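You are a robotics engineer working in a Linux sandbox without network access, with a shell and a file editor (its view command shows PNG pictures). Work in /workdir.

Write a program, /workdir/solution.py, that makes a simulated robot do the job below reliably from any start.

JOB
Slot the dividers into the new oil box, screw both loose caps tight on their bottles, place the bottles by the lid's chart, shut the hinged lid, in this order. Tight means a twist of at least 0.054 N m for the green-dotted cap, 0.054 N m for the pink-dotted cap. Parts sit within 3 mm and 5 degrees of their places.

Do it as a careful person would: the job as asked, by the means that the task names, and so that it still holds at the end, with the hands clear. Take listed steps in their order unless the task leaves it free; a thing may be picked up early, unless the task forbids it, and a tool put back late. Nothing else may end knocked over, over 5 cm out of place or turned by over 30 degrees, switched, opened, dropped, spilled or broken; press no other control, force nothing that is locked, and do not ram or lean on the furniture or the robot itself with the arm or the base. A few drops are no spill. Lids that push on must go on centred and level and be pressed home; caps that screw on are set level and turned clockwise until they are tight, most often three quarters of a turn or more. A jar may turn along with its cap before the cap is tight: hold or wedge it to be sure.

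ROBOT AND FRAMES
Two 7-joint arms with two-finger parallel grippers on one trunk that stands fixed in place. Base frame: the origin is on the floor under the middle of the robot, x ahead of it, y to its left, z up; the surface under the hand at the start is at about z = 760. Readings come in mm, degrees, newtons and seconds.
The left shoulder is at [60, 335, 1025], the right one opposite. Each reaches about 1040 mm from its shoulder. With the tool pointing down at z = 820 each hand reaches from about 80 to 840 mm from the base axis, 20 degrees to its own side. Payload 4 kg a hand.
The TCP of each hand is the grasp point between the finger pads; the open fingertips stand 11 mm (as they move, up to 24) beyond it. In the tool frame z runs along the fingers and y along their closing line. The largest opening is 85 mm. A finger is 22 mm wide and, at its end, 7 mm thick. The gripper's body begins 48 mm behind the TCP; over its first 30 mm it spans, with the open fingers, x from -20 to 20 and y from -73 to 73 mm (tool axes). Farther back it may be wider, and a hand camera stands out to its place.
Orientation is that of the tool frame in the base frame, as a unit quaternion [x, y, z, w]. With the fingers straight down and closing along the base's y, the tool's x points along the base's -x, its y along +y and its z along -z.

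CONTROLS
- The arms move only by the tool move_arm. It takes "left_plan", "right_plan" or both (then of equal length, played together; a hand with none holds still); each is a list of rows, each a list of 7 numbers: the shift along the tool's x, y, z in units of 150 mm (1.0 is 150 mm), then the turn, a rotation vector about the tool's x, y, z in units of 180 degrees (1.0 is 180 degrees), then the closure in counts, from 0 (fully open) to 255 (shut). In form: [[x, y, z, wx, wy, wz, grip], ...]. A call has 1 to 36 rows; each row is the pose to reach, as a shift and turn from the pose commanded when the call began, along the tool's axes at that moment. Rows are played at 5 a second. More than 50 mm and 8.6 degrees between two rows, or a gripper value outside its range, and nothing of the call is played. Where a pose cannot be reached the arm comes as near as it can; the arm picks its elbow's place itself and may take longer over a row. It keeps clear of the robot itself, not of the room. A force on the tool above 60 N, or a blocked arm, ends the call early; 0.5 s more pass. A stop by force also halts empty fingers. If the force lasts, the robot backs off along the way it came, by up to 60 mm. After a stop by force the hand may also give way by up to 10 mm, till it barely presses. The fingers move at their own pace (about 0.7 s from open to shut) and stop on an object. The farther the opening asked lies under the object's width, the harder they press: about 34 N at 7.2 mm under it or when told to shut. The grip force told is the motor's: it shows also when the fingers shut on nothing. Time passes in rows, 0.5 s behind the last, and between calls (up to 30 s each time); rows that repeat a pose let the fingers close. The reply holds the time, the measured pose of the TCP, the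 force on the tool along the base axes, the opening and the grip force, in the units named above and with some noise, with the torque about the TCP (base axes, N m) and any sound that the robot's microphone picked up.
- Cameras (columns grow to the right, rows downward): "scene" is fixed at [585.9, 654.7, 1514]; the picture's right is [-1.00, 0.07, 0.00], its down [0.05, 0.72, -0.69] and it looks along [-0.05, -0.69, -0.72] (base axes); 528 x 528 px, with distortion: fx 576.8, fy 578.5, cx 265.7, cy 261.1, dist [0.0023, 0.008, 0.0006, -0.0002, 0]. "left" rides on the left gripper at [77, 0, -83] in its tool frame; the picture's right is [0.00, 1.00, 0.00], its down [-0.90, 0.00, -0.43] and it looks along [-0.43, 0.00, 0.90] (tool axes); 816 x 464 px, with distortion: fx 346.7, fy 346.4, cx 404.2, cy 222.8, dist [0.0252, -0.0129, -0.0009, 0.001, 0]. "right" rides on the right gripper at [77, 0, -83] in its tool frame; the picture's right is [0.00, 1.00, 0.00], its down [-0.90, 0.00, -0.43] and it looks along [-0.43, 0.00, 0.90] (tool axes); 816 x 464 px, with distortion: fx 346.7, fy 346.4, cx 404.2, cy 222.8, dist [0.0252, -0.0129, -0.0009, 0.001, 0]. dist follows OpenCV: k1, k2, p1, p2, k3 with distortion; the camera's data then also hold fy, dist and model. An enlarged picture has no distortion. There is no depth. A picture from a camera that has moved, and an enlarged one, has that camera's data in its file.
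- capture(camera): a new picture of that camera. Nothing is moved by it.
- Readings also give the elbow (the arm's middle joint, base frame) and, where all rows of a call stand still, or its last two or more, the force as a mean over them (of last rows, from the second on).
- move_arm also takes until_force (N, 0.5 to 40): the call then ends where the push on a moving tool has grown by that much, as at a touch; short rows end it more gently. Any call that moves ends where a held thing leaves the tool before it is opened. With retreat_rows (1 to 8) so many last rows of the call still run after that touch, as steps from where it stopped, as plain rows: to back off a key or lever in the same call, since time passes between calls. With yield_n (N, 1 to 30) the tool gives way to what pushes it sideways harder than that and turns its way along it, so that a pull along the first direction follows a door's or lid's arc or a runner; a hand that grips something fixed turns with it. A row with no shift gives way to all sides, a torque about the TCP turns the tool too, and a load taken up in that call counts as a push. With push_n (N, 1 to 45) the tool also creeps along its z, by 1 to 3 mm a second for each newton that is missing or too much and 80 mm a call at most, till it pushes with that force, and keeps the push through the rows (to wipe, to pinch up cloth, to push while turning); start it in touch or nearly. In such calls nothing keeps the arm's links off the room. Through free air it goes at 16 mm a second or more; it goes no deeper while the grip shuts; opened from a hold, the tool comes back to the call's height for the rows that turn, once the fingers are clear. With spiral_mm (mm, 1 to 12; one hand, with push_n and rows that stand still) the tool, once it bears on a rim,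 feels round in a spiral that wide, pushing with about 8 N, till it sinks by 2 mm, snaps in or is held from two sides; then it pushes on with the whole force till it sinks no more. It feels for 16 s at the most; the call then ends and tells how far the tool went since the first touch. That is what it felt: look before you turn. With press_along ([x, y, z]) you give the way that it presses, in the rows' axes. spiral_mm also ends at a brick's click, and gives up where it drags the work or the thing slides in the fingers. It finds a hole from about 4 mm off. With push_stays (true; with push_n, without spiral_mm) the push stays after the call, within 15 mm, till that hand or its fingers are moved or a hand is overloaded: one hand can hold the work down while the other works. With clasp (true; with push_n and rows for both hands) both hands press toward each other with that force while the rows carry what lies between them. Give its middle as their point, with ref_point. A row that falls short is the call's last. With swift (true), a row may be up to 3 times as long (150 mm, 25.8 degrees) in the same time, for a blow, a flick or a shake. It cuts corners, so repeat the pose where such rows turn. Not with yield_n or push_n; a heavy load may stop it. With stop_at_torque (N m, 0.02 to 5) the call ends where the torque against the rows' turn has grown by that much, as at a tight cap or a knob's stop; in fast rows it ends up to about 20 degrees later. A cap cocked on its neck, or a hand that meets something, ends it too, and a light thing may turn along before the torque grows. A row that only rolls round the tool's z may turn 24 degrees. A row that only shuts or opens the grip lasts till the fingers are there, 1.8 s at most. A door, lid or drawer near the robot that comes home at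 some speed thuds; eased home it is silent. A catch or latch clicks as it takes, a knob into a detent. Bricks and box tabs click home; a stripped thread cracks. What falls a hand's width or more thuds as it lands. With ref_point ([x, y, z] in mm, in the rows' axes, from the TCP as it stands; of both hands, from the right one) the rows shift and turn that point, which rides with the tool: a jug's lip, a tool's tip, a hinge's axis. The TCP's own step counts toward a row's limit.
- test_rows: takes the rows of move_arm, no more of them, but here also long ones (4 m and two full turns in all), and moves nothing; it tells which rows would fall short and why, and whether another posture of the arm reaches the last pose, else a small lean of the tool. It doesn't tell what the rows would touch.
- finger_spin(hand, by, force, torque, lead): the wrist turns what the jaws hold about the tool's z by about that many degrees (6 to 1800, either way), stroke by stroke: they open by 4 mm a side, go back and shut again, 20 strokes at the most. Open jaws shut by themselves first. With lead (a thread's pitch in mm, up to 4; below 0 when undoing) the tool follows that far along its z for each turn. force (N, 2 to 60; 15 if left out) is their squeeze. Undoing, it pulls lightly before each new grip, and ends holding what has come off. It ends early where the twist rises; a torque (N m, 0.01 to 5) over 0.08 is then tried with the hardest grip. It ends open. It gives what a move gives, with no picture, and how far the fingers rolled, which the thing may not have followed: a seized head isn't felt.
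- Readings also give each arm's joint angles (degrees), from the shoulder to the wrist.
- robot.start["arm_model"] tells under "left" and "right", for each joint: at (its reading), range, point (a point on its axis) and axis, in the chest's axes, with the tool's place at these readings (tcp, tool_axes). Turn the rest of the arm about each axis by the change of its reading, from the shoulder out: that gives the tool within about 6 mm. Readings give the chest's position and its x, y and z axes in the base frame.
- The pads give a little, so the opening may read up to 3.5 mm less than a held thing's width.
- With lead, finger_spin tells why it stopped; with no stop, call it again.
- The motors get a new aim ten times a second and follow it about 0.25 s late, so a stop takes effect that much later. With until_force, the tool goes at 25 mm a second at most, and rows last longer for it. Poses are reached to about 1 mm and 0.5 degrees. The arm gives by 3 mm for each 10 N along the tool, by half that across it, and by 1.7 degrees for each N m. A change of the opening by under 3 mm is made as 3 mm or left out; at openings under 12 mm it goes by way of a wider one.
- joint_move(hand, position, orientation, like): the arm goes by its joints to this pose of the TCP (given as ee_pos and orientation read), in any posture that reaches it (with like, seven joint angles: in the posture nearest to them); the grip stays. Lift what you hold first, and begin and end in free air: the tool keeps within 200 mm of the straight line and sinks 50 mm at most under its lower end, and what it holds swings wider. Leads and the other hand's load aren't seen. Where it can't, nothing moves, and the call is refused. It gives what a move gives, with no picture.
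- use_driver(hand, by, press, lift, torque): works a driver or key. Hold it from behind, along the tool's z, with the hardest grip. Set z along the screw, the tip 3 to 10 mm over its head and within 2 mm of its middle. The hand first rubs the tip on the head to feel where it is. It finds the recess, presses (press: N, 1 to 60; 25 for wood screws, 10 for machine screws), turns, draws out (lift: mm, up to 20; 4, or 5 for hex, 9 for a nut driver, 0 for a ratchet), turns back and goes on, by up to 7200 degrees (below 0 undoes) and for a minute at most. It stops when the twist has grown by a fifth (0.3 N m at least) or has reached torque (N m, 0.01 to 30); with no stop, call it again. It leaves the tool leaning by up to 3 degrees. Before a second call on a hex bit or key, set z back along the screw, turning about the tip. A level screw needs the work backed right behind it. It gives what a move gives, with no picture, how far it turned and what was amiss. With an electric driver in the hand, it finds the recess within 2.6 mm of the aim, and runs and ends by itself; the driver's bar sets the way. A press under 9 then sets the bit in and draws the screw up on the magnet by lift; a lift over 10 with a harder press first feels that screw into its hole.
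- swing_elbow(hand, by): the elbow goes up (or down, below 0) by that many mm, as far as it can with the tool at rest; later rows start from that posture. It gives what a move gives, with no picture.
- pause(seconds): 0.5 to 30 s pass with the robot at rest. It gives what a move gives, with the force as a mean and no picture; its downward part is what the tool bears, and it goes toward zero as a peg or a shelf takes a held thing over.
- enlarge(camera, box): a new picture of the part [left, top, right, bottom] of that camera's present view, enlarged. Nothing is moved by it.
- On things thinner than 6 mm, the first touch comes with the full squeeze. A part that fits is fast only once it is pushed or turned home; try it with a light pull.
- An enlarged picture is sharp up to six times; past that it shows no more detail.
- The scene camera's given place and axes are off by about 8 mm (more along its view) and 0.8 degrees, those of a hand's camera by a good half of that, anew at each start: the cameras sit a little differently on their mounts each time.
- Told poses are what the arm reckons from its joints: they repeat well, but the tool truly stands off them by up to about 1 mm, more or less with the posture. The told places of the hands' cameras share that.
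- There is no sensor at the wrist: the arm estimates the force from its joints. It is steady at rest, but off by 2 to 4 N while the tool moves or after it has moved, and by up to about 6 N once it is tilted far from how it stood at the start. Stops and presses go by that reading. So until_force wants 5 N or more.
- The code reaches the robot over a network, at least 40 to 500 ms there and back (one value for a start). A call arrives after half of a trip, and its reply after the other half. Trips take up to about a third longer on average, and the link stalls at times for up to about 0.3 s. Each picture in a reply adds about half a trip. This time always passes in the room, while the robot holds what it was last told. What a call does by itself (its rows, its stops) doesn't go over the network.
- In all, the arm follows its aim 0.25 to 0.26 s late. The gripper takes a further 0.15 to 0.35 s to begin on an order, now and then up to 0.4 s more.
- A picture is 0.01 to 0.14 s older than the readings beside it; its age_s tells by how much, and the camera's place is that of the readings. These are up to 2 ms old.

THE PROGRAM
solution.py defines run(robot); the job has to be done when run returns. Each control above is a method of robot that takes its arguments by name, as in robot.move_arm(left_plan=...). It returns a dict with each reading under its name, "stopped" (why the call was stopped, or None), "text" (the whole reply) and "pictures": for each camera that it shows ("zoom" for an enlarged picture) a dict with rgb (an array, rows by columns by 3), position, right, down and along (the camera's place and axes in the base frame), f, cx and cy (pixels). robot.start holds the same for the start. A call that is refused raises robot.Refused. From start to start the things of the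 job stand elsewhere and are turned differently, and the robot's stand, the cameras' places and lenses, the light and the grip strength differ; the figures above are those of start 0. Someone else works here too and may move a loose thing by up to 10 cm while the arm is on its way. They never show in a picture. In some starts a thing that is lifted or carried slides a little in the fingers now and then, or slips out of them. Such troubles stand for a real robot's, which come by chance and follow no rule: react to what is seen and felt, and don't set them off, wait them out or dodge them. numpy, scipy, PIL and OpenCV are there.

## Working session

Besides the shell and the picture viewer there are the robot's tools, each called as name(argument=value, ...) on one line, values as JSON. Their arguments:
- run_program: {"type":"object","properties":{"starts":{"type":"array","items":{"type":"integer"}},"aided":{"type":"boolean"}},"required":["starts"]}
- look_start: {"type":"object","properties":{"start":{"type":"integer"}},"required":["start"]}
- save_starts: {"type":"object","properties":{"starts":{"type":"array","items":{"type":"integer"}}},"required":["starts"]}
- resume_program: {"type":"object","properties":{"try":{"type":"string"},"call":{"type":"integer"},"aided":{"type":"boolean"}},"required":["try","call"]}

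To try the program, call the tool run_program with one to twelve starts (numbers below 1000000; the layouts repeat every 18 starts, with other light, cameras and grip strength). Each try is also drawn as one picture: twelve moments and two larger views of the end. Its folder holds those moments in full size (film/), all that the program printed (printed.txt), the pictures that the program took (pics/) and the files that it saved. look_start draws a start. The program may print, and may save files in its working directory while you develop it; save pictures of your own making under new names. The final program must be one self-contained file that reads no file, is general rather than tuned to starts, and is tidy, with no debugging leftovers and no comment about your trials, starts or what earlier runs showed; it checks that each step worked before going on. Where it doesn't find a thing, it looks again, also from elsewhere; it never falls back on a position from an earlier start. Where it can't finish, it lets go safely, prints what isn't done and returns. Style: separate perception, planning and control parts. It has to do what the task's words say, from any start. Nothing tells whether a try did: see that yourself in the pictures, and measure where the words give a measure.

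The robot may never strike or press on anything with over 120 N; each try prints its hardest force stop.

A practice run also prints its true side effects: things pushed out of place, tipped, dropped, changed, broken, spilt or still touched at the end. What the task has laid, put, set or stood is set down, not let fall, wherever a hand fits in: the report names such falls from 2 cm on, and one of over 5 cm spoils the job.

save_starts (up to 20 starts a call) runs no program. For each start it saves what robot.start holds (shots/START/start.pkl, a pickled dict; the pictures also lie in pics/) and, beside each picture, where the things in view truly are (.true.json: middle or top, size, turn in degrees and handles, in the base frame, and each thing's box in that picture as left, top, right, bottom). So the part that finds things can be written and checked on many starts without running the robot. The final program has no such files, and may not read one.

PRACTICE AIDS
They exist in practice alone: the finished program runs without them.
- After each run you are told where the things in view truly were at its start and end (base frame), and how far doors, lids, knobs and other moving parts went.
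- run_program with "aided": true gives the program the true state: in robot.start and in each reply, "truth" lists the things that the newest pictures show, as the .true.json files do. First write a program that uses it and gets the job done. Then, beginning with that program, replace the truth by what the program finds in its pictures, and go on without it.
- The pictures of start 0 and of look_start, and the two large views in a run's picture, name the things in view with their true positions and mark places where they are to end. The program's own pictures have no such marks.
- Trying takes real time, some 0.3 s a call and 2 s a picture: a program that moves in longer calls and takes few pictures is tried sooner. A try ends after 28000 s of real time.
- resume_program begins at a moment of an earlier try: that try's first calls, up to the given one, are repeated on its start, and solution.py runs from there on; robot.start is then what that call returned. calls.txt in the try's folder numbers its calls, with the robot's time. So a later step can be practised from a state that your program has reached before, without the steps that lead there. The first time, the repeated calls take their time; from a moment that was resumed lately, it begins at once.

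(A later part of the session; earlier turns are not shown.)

```bash
cd /workdir; ls -la . src dev runs; wc -l src/* dev/*.py
```

```text
.:
total 80
drwxr-xr-x  9 agent agent  4096 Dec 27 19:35 .
drwxr-xr-x 22 root  root   4096 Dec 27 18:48 ..
drwxr-xr-x  2 agent agent  4096 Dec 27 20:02 dev
drwxr-xr-x  2 agent agent  4096 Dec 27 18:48 pics
drwxr-xr-x 15 agent agent  4096 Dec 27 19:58 runs
drwxr-xr-x 20 agent agent  4096 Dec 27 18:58 shots
-rw-r--r--  1 agent agent 44575 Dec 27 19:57 solution.py
drwxr-xr-x  2 agent agent  4096 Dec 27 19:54 src
drwxr-xr-x  3 agent agent  4096 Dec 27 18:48 start0
drwxr-xr-x  2 agent agent  4096 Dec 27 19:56 tmp

dev:
total 56
drwxr-xr-x 2 agent agent 4096 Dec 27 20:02 .
drwxr-xr-x 9 agent agent 4096 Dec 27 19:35 ..
-rw-r--r-- 1 agent agent 8430 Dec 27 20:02 aided.py
-rw-r--r-- 1 agent agent 1328 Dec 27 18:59 base0.py
-rw-r--r-- 1 agent agent 3380 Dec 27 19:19 base1.py
-rw-r--r-- 1 agent agent 4382 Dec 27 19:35 ctl.py
-rw-r--r-- 1 agent agent 2280 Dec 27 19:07 meas.py
-rw-r--r-- 1 agent agent 1895 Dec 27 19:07 meas2.py
-rw-r--r-- 1 agent agent 4250 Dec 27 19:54 mock.py
-rw-r--r-- 1 agent agent  582 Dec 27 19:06 mont.py

runs:
total 60
drwxr-xr-x 15 agent agent 4096 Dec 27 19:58 .
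drwxr-xr-x  9 agent agent 4096 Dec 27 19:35 ..
drwxr-xr-x  4 agent agent 4096 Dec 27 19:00 002_start0
drwxr-xr-x  4 agent agent 4096 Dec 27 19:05 003_start0
drwxr-xr-x  4 agent agent 4096 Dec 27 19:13 004_start0
drwxr-xr-x  4 agent agent 4096 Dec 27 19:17 005_start0
drwxr-xr-x  4 agent agent 4096 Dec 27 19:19 006_start0
drwxr-xr-x  4 agent agent 4096 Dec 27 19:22 007_start0
drwxr-xr-x  3 agent agent 4096 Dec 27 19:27 008_start0
drwxr-xr-x  3 agent agent 4096 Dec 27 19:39 009_start0
drwxr-xr-x  4 agent agent 4096 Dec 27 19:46 010_start0
drwxr-xr-x  4 agent agent 4096 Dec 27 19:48 011_start0
drwxr-xr-x  4 agent agent 4096 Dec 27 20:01 012_start0
drwxr-xr-x  4 agent agent 4096 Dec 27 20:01 012_start5
drwxr-xr-x  4 agent agent 4096 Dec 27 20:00 012_start9

src:
total 52
drwxr-xr-x 2 agent agent  4096 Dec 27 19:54 .
drwxr-xr-x 9 agent agent  4096 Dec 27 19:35 ..
-rw-r--r-- 1 agent agent  5499 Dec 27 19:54 00_head.py
-rw-r--r-- 1 agent agent 16828 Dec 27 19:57 30_planning.py
-rw-r--r-- 1 agent agent  6133 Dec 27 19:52 40_control.py
-rw-r--r-- 1 agent agent  7684 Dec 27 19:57 50_job.py
  180 src/00_head.py
  331 src/30_planning.py
  132 src/40_control.py
  158 src/50_job.py
  143 dev/aided.py
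   23 dev/base0.py
   49 dev/base1.py
   75 dev/ctl.py
   36 dev/meas.py
   29 dev/meas2.py
   67 dev/mock.py
   10 dev/mont.py
 1233 total
```

```bash
cd /workdir; cat src/00_head.py src/30_planning.py
```

```text
"""Fill the oil box: slot the dividers, cap two bottles, place all nine by the chart, shut the lid.

The file has five parts: the shapes of the things, perception, planning, control and the job.
Lengths are in mm, angles in degrees, all in the robot's base frame unless said otherwise.
"""
from dataclasses import dataclass, field, replace
from itertools import product

import cv2
import numpy as np
from scipy.optimize import least_squares, linear_sum_assignment
from scipy.spatial.transform import Rotation


# ======================================================================================
# Geometry and the shapes of the things
# ======================================================================================

UP = np.array([0.0, 0.0, 1.0])

TABLE_Z = 760.0
MAT_Z = TABLE_Z + 9.0
FLOOR_Z = MAT_Z + 5.0                   # the floor inside the box
RIM_Z = MAT_Z + 44.3
BOX_HALF = np.array([65.5, 61.0])       # front to back, side to side
WALL = 8.0
CELL_PITCH = np.array([39.5, 36.6])
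HINGE_X = 66.5
LID_LENGTH, LID_DEPTH, LID_OPEN = 132.0, 46.0, 108.0
CHART_DEPTH, CHART_ROWS, CHART_PITCH = 41.0, (37.5, 68.0, 98.5), 33.0

LONG, SHORT = 122.0, 113.0              # long dividers have their notches up and go in first
DIVIDER_HEIGHT, DIVIDER_THICKNESS = 32.0, 3.0

BODY_RADIUS, CAP_RADIUS, DOT_RADIUS, NECK_RADIUS = 12.5, 10.5, 8.5, 7.0
HEIGHT = {"bottle": 60.0, "open": 56.0, "cap": 17.0}
CAP_REST = 46.0                         # height of a cap's rim on the neck before it is turned


class Setback(Exception):
    """An action went wrong in a way that a fresh look and another try may mend."""


class Unfinished(Exception):
    """A step of the job cannot be completed."""


def wrap(angle):
    return (angle + 180.0) % 360.0 - 180.0


def heading(angle):
    return np.array([np.cos(np.radians(angle)), np.sin(np.radians(angle)), 0.0])


def azimuth(vector):
    return float(np.degrees(np.arctan2(vector[1], vector[0])))


def norm(vector):
    return np.linalg.norm(vector, axis=-1)


def rotation(vector):
    return Rotation.from_rotvec(vector, degrees=True).as_matrix()


def rotation_vector(matrix):
    return Rotation.from_matrix(matrix).as_rotvec(degrees=True)


def pose(point, side, lean=0.0, tilt=0.0):
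    """A hand pose: the TCP, the compass angle of the camera's side of the hand, the lean of the
    fingertips toward that side, and their tilt along the closing line."""
    return np.array([*point, side, lean, tilt], float)


def axes(hand_pose):
    """The tool's axes, as columns, in that pose."""
    side, lean, tilt = hand_pose[3:]
    return Rotation.from_euler("ZYX", [side, -lean, tilt + 180.0], degrees=True).as_matrix()


def shifted(hand_pose, shift):
    return hand_pose + np.r_[shift, 0.0, 0.0, 0.0]


def raised(hand_pose, height):
    return shifted(hand_pose, height * UP)


@dataclass(eq=False)
class Box:
    centre: np.ndarray                  # x, y
    yaw: float

    @property
    def axes(self):
        return rotation(self.yaw * UP)

    def point(self, x, y, z):
        return np.r_[self.centre, 0.0] + self.axes @ [x, y, z]

    def local(self, point):
        return (point - np.r_[self.centre, 0.0]) @ self.axes

    def holds(self, point):
        return bool(np.all(np.abs(self.local(point)[:2]) < BOX_HALF))

    def cell(self, row, column):
        """The middle of a cell's floor. Row 0 is the front one, column 0 the right one."""
        return self.point(*(CELL_PITCH * [row - 1, column - 1]), FLOOR_Z)

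    def lid_axes(self, angle):
        """From the hinge to the lid's front edge, across, and out through its top."""
        return self.axes @ rotation([0.0, angle, 0.0]) * [-1.0, 1.0, 1.0]

    def lid_point(self, angle, along, across, out):
        return self.point(HINGE_X, 0.0, RIM_Z) + self.lid_axes(angle) @ [along, across, out]

    def slots(self):
        """The four dividers as they are to stand, in the order in which they go in."""
        x, y = CELL_PITCH / 2
        z = FLOOR_Z + DIVIDER_HEIGHT
        return ([Divider(self.point(0.0, s * y, z), self.yaw, LONG) for s in (1, -1)]
                + [Divider(self.point(s * x, 0.0, z), self.yaw + 90.0, SHORT) for s in (1, -1)])


@dataclass(eq=False)
class Mat:
    centre: np.ndarray
    half: np.ndarray
    yaw: float

    def margin(self, points):
        """How far inside the mat's outline the points lie."""
        local = (points - np.r_[self.centre, 0.0]) @ rotation(self.yaw * UP)
        return np.min(self.half - np.abs(local[..., :2]), axis=-1)


@dataclass(eq=False)
class Divider:
    top: np.ndarray                     # the middle of its upper edge
    yaw: float
    length: float


@dataclass(eq=False)
class Item:
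    kind: str                           # a key of HEIGHT: capped bottle, open bottle or loose cap
    base: np.ndarray
    axis: np.ndarray                    # from its base to its top
    colour: object = None

    @property
    def top(self):
        return self.base + HEIGHT[self.kind] * self.axis

    @property
    def middle(self):
        return (self.base + self.top) / 2

    @property
    def radius(self):
        return CAP_RADIUS if self.kind == "cap" else BODY_RADIUS

    @property
    def upright(self):
        return self.axis[2] > 0.9


@dataclass(eq=False)
class World:
    box: Box = None
    mat: Mat = None
    lid: float = LID_OPEN
    dividers: list = field(default_factory=list)
    holders: list = field(default_factory=list)
    items: list = field(default_factory=list)


# ======================================================================================
# Planning
# ======================================================================================

SHOULDER = {"left": np.array([60.0, 335.0, 1025.0]), "right": np.array([60.0, -335.0, 1025.0])}
WRIST_TO_TCP = 309.5
WRIST_RANGE = (265.0, 712.0)            # distance from the shoulder at which the arm is at ease
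ROLL_RANGE = 160.0                      # either way from the direction in which the arm points
PAD_HALF, TIP = 11.0, 24.0              # half a pad's width; how far it reaches beyond the TCP
CAMERA_AT = np.array([77.0, 0.0, -83.0])
CAMERA_ALONG = np.array([-0.43, 0.0, 0.903])
JAW_CLEARANCE = 12.0                    # the jaws come down this much wider than the thing


def lattice(low, high, step):
    ticks = [np.linspace(a, b, int(np.ceil(abs(b - a) / step)) + 1) for a, b in zip(low, high)]
    return np.array(list(product(*ticks)))


def hand_shape(opening):
    """Points that outline the hand in the tool frame."""
    tip = np.interp(opening, [25.0, 45.0, 65.0, 85.0], [TIP, 21.7, 17.5, 11.0])
    jaw = opening / 2
    knuckle = 62.0 + 11.0 * opening / 85.0
    strips = [((jaw, tip), (jaw, tip - 37.0), PAD_HALF), ((jaw + 7.0, tip), (jaw + 7.0, tip - 37.0), PAD_HALF),
              ((jaw + 13.5, tip - 6.0), (jaw + 13.5, tip - 32.0), 7.0),
              ((jaw + 13.5, tip - 32.0), (jaw + 32.0, tip - 45.0), 16.0),
              ((jaw + 32.0, tip - 45.0), (knuckle + 4.0, -52.0), 23.0)]
    finger = np.array([[x, *(np.array(a) + u * (np.array(b) - a))] for a, b, half in strips
                       for x in np.linspace(-half, half, 5) for u in np.linspace(0.0, 1.0, 7)])
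    blocks = [((-24, -knuckle - 4, -100), (24, knuckle + 4, -50)),      # linkage
              ((62, -26, -128), (106, 26, -85)),                        # camera
              ((-60, -26, -126), (-20, 26, -76)),                       # block across from it
              ((-48, -64, -190), (82, 64, -138)),                       # vision module
              ((-48, -48, -330), (48, 48, -100))]                       # wrist
    return np.vstack([finger, finger * [1, -1, 1]] + [lattice(*block, 24.0) for block in blocks])


def item_shape(item):
    """Points on a bottle or cap."""
    across = np.linalg.svd(item.axis[None])[2][1:]
    ring = np.array([heading(a)[:2] for a in range(0, 360, 45)]) @ across * item.radius
    return np.vstack([item.base + h * item.axis + ring for h in np.linspace(0.0, HEIGHT[item.kind], 4)])


def divider_shape(divider):
    points = lattice((-divider.length / 2, 0, -DIVIDER_HEIGHT), (divider.length / 2, 0, 0), 12.0)
    return divider.top + points @ rotation(divider.yaw * UP).T


def in_tool(hand_pose, points):
    return (points - hand_pose[:3]) @ axes(hand_pose)


def between(start, goal, shift=15.0, turn=8.0):
    """Poses on the straight way from one pose to the other, the first left out."""
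    change = goal - start
    count = int(max(1, np.ceil(norm(change[:3]) / shift), np.ceil(norm(change[3:]) / turn)))
    return [start + change * k / count for k in range(1, count + 1)]


def tray(middle, frame, half_depth):
    """The five boards of the box or of its lid, each as middle, axes and half size."""
    half, boards = np.r_[BOX_HALF, half_depth], []
    for axis, end in ((0, 1), (0, -1), (1, 1), (1, -1), (2, 1)):
        size = half.copy()
        size[axis] = WALL / 2 if axis < 2 else (FLOOR_Z - MAT_Z) / 2
        boards.append((middle + end * (half[axis] - size[axis]) * frame[:, axis], frame, size))
    return boards


class Obstacles:
    """What stands on the table, as blocks and cylinders, but for the thing that is handled."""

    def __init__(self, world, without=None):
        box, self.mat = world.box, world.mat
        self.blocks = (
            tray(box.point(0.0, 0.0, (MAT_Z + RIM_Z) / 2), box.axes * [1, 1, -1], (RIM_Z - MAT_Z) / 2)
            + tray(box.lid_point(world.lid, LID_LENGTH / 2, 0.0, LID_DEPTH / 2), box.lid_axes(world.lid), LID_DEPTH / 2))
        for divider in world.dividers:
            if divider is not without:
                size = np.array([divider.length, DIVIDER_THICKNESS, DIVIDER_HEIGHT]) / 2
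                self.blocks.append((divider.top - size[2] * UP, rotation(divider.yaw * UP), size))
        for holder in world.holders:
            self.blocks.append((np.r_[holder.top[:2], MAT_Z], rotation(holder.yaw * UP), np.array([42.0, 10.0, 13.0])))
        self.cylinders = []
        for item in world.items:
            if item is not without:
                self.cylinders.append((item.base, item.axis, CAP_RADIUS, HEIGHT[item.kind]))
                if item.kind != "cap":
                    self.cylinders.append((item.base, item.axis, BODY_RADIUS, 37.0))

    def distance(self, points):
        """How far each point is from the nearest thing (the table and the mat aside)."""
        gaps = [np.abs((points - middle) @ frame) - half for middle, frame, half in self.blocks]
        for base, axis, radius, length in self.cylinders:
            along = (points - base) @ axis
            out = norm(points - base - along[:, None] * axis)
            gaps.append(np.c_[out - radius, np.abs(along - length / 2) - length / 2, np.full(len(out), -1e3)])
        gaps = np.array(gaps)
        return (norm(np.maximum(gaps, 0.0)) + np.minimum(gaps.max(axis=2), 0.0)).min(axis=0)

    def clearance(self, shape, hand_poses, enough=30.0):
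        """The least gap that a shape, riding with the tool, leaves at these poses."""
        points = np.vstack([p[:3] + shape @ axes(p).T for p in hand_poses])
        ground = np.where(self.mat.margin(points) > -2.0, MAT_Z, TABLE_Z)
        if np.any(points[:, 2] < ground - 0.5):
            return -10.0
        points = points[points[:, 2] < RIM_Z + LID_LENGTH + enough]
        return min(enough, self.distance(points).min()) if len(points) else enough


def facing(hand, point):
    return azimuth(point[:3] - SHOULDER[hand])


def unwound(hand, hand_pose):
    """The same pose, its side given by the angle that keeps the wrist nearest to mid-range."""
    middle = facing(hand, hand_pose)
    return pose(hand_pose[:3], middle + wrap(hand_pose[3] - middle), *hand_pose[4:])


def in_reach(hand, hand_pose, roll=ROLL_RANGE):
    wrist = hand_pose[:3] - WRIST_TO_TCP * axes(hand_pose)[:, 2]
    return (WRIST_RANGE[0] < norm(wrist - SHOULDER[hand]) < WRIST_RANGE[1]
            and abs(hand_pose[3] - facing(hand, hand_pose)) <= roll)


def route(obstacles, shape, start, goal, margin=10.0):
    """Up, across and down again, as low as the way is free."""
    for height in np.arange(max(start[2], goal[2]), 1150.0, 12.0):
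        corners = [raised(p, height - p[2]) for p in (start, goal)]
        if obstacles.clearance(shape, corners[:1] + between(*corners, 20.0, 12.0)) >= margin:
            break
    way = [start] + corners + [goal]
    return [b for a, b in zip(way, way[1:]) if norm(b - a) > 0.5 or b is goal]


def viewpoint(target, side, lean, distance, tilt=0.0):
    """The pose in which the hand's camera looks straight at the target from that far."""
    attitude = pose(np.zeros(3), side, lean, tilt)
    return shifted(attitude, target - axes(attitude) @ (CAMERA_AT + distance * CAMERA_ALONG))


def reachable_viewpoint(hand, world, target, side, lean, distance):
    """That viewpoint, slanted away from the shoulder and drawn back as far as it has to be."""
    obstacles, shape = Obstacles(world), hand_shape(85.0)
    outward = np.radians(side - facing(hand, target))
    for extra, slant in product((0.0, 30.0, 60.0), (0.0, 8.0, 16.0, 24.0, 32.0, 40.0, -10.0, -20.0)):
        view = unwound(hand, viewpoint(target, side, lean + slant * np.cos(outward), distance + extra,
                                       -slant * np.sin(outward)))
        if in_reach(hand, view) and obstacles.clearance(shape, [view]) > 15.0:
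            return view
    return None


def pad_reach(lean):
    """How far below the TCP the lowest corner of a pad is at that lean."""
    return TIP * np.cos(np.radians(lean)) + PAD_HALF * np.sin(np.radians(abs(lean)))


def pad_line(item):
    """How near to its base the pads may come: they take bottles by the cap or neck."""
    return {"bottle": 44.0, "open": 42.0, "cap": 2.5}[item.kind]


def grasp_from_above(item, side, lean, shallow=0.0):
    point = item.base + (pad_line(item) + shallow + pad_reach(lean)) * UP
    return pose(point - 18.0 * np.sin(np.radians(lean)) * heading(side), side, lean)


def grasp_lying(item, lean):
    """The hand leans over the item's top end; with a lean below 0 the camera is on that side."""
    along = heading(azimuth(item.axis))
    point = (item.base + (pad_line(item) + pad_reach(90.0 - abs(lean))) * along
             + (2.5 - item.radius + pad_reach(lean)) * UP)
    return pose(point, azimuth(along if lean < 0 else -along), lean)


def delivery(grasp, point, target, side, lean):
    """The pose that brings a point of the thing, taken in that grasp, to the target.

    The point lies in the thing's middle plane, which the jaws have drawn to their own middle.
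    """
    attitude = pose(np.zeros(3), side, lean)
    return shifted(attitude, target - axes(attitude) @ (in_tool(grasp, point) * [1, 0, 1]))


def rate(hand, obstacles, shape, hand_pose, rise=60.0, roll=ROLL_RANGE):
    """The gap that the hand keeps on its way down to that pose, or None out of reach."""
    if not (in_reach(hand, hand_pose, roll) and in_reach(hand, raised(hand_pose, rise), roll)):
        return None
    return obstacles.clearance(shape, [raised(hand_pose, h) for h in np.linspace(0.0, rise, 4)], 12.0)


def best_side(hand, obstacles, opening, pose_at):
    """Of all sides, the pose with the most room and the least twist of the wrist, with its merit."""
    shape, options = hand_shape(opening), []
    for side in np.arange(-180.0, 180.0, 15.0):
        option = unwound(hand, pose_at(side))
        gap = rate(hand, obstacles, shape, option)
        if gap is not None and gap > 0.5:
            options.append((gap - abs(option[3] - facing(hand, option)) / 45.0, option))
    return max(options, key=lambda option: option[0], default=(-np.inf, None))


def plan_transfer(hand, world, item, target, leans=(0.0, 10.0, 18.0, 26.0)):
    """A grasp of an upright item, and the pose that stands it at the target."""
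    obstacles, width = Obstacles(world, item), 2 * CAP_RADIUS
    there, plans = replace(item, base=target), []
    for lean in leans:
        merit_down, down = best_side(hand, obstacles, width + 6.0, lambda s: grasp_from_above(there, s, lean))
        if down is not None:
            merit_up, up = best_side(hand, obstacles, width + JAW_CLEARANCE, lambda s: grasp_from_above(item, s, lean))
            if up is not None:
                plans.append((min(merit_up, merit_down) - lean / 10.0, up, down))
    if not plans:
        raise Setback("no free grasp")
    return max(plans, key=lambda plan: plan[0])[1:]


def plan_cap_grasp(hand, world, cap):
    """The side from which to take a cap, and by how much less deep: the mat's edge may be near."""
    obstacles = Obstacles(world, cap)
    for shallow in (0.0, MAT_Z - TABLE_Z - 1.0):
        _, grasp = best_side(hand, obstacles, 2 * CAP_RADIUS + JAW_CLEARANCE,
                             lambda side: grasp_from_above(cap, side, 0.0, shallow))
        if grasp is not None:
            return grasp[3], shallow
    raise Setback("no free grasp of the cap")


def grasp_divider(divider, side, lean):
    point = divider.top + (pad_reach(lean) - 13.0 - abs(lean) / 10.0) * UP
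    return pose(point - 18.0 * np.sin(np.radians(lean)) * heading(side), side, lean)


def plan_divider(hand, world, divider, slot):
    """A grasp of a standing divider, and the pose that seats it in the slot."""
    obstacles, plans = Obstacles(world, divider), []
    wide, narrow = hand_shape(24.0), hand_shape(12.0)
    for lean, flip_up, flip_down in product((0.0, 10.0, -10.0, 20.0, -20.0, 28.0, -28.0), (0.0, 180.0), (0.0, 180.0)):
        up = unwound(hand, grasp_divider(divider, divider.yaw + flip_up, lean))
        down = unwound(hand, grasp_divider(slot, slot.yaw + flip_down, lean))
        gaps = rate(hand, obstacles, wide, up), rate(hand, obstacles, narrow, down)
        if None not in gaps and min(gaps) > -1.0:
            plans.append((min(gaps) - abs(lean) / 4.0 - abs(up[3] - down[3]) / 90.0, up, down))
    if not plans:
        raise Setback("no free grasp of the divider")
    return max(plans, key=lambda plan: plan[0])[1:]


def plans_to_hold(world, item, grasp):
    """Ways for the right hand to hold the body of a bottle that hangs in the left hand.

    Each is the left hand's pose and the right hand's poses before and at the bottle.
    """
    obstacles, shape = Obstacles(world, item), hand_shape(45.0)
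    for lift, across, side in product((60.0, 85.0), (10.0, -30.0, 50.0), (75.0, 90.0, 55.0)):
        base = world.box.point(-BOX_HALF[0] - 35.0, across, MAT_Z + lift)
        left = delivery(grasp, item.base, base, facing("left", base), 0.0)
        right = pose(base + 17.0 * UP, side, 80.0)
        along = axes(right)[:, 2]
        right, before = shifted(right, -13.0 * along), shifted(right, -65.0 * along)
        if (in_reach("left", left) and in_reach("right", right) and in_reach("right", before)
                and obstacles.clearance(shape, [before, right]) > 6.0):
            yield left, before, right


def free_spots(world, item, room=24.0):
    """Places on the mat where the item could stand with room around it, the nearest first."""
    mat = world.mat
    spots = lattice((*-mat.half, MAT_Z), (*mat.half, MAT_Z), 14.0) @ rotation(mat.yaw * UP).T + np.r_[mat.centre, 0.0]
    spots = spots[mat.margin(spots) > 22.0]
    obstacles = Obstacles(world, item)
    gaps = np.min([obstacles.distance(spots + h * UP) for h in (10.0, 50.0, 110.0)], axis=0)
    spots = spots[gaps > item.radius + room]
    return spots[np.argsort(norm(spots - item.middle))]


def plans_to_stand_up(hand, world, item):
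    """Pairs of a grasp of a lying item and the pose that stands it on the mat, the best first."""
    obstacles, plans = Obstacles(world, item), []
    shape = hand_shape(2 * item.radius + JAW_CLEARANCE)
    spots = free_spots(world, item)
    for lean in (-22.0, -32.0, -45.0, 45.0):
        grasp = unwound(hand, grasp_lying(item, lean))
        gap_up = rate(hand, obstacles, shape, grasp, roll=180.0)
        if gap_up is None or gap_up < 0.5:
            continue
        for spot, side in product(spots[:60:4], np.arange(-180.0, 180.0, 30.0)):
            down = unwound(hand, delivery(grasp, item.base, spot, side, lean - 90.0 * np.sign(lean)))
            twist = abs(down[3] - facing(hand, down))
            gap = rate(hand, obstacles, shape, down, 40.0) if twist < 100.0 else None
            if gap is not None and gap > 5.0:
                cost = twist / 30.0 + norm(spot - item.middle) / 30.0 + abs(lean) / 8.0 + 3.0 * (lean > 0)
                plans.append((cost - min(gap, gap_up), grasp, down))
    return [plan[1:] for plan in sorted(plans, key=lambda plan: plan[0])]


def lid_path(box, side, offset):
    """Poses and openings with which the open jaws, astride the lid, swing it shut.

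    The far finger pushes the lid over; then the lid sinks onto the near one and rides it down.
    """
    path = []
    for angle in np.arange(LID_OPEN, 3.9, -2.0):
        slant = np.interp(angle, [0.0, 50.0, 70.0], [45.0, 40.0, 28.0])
        attitude = pose(np.zeros(3), box.yaw + side, 0.0, -slant * np.sign(side))
        along = axes(attitude)[:, 2]
        across = np.cross(along, box.axes[:, 1])
        across *= np.sign(across[2])
        lip, back = (box.lid_point(angle, LID_LENGTH, offset, out) for out in (0.0, LID_DEPTH))
        opening = np.interp(angle, [20.0, 40.0, 62.0, 80.0], [85.0, 58.0, 58.0, 85.0])
        tip = np.interp(opening, [45.0, 65.0, 85.0], [21.7, 17.5, 11.0])
        bite = np.interp(angle, [4.0, 14.0, 60.0, 90.0], [4.0, 15.0, 15.0, 11.0])
        pushing = np.clip((angle - 50.0) / 6.0, 0.0, 1.0)
        middle = pushing * (back @ across - opening / 2) + (1 - pushing) * (lip @ across + opening / 2)
        depth = (max(lip @ along, back @ along) + bite) - tip
        point = lip + (middle - lip @ across) * across + (depth - lip @ along) * along
        path.append((shifted(attitude, point), opening))
        if angle == LID_OPEN:
            path = [(shifted(path[0][0], gap * across), opening) for gap in (12.0, 8.0, 4.0, 0.0)]
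    return path + [(shifted(path[-1][0], -gap * across), opening) for gap in (2.0, 4.0, 6.0)]


def near(hand_pose, other):
    """The same pose, its side counted within half a turn of the other's."""
    return pose(hand_pose[:3], other[3] + wrap(hand_pose[3] - other[3]), *hand_pose[4:])
```

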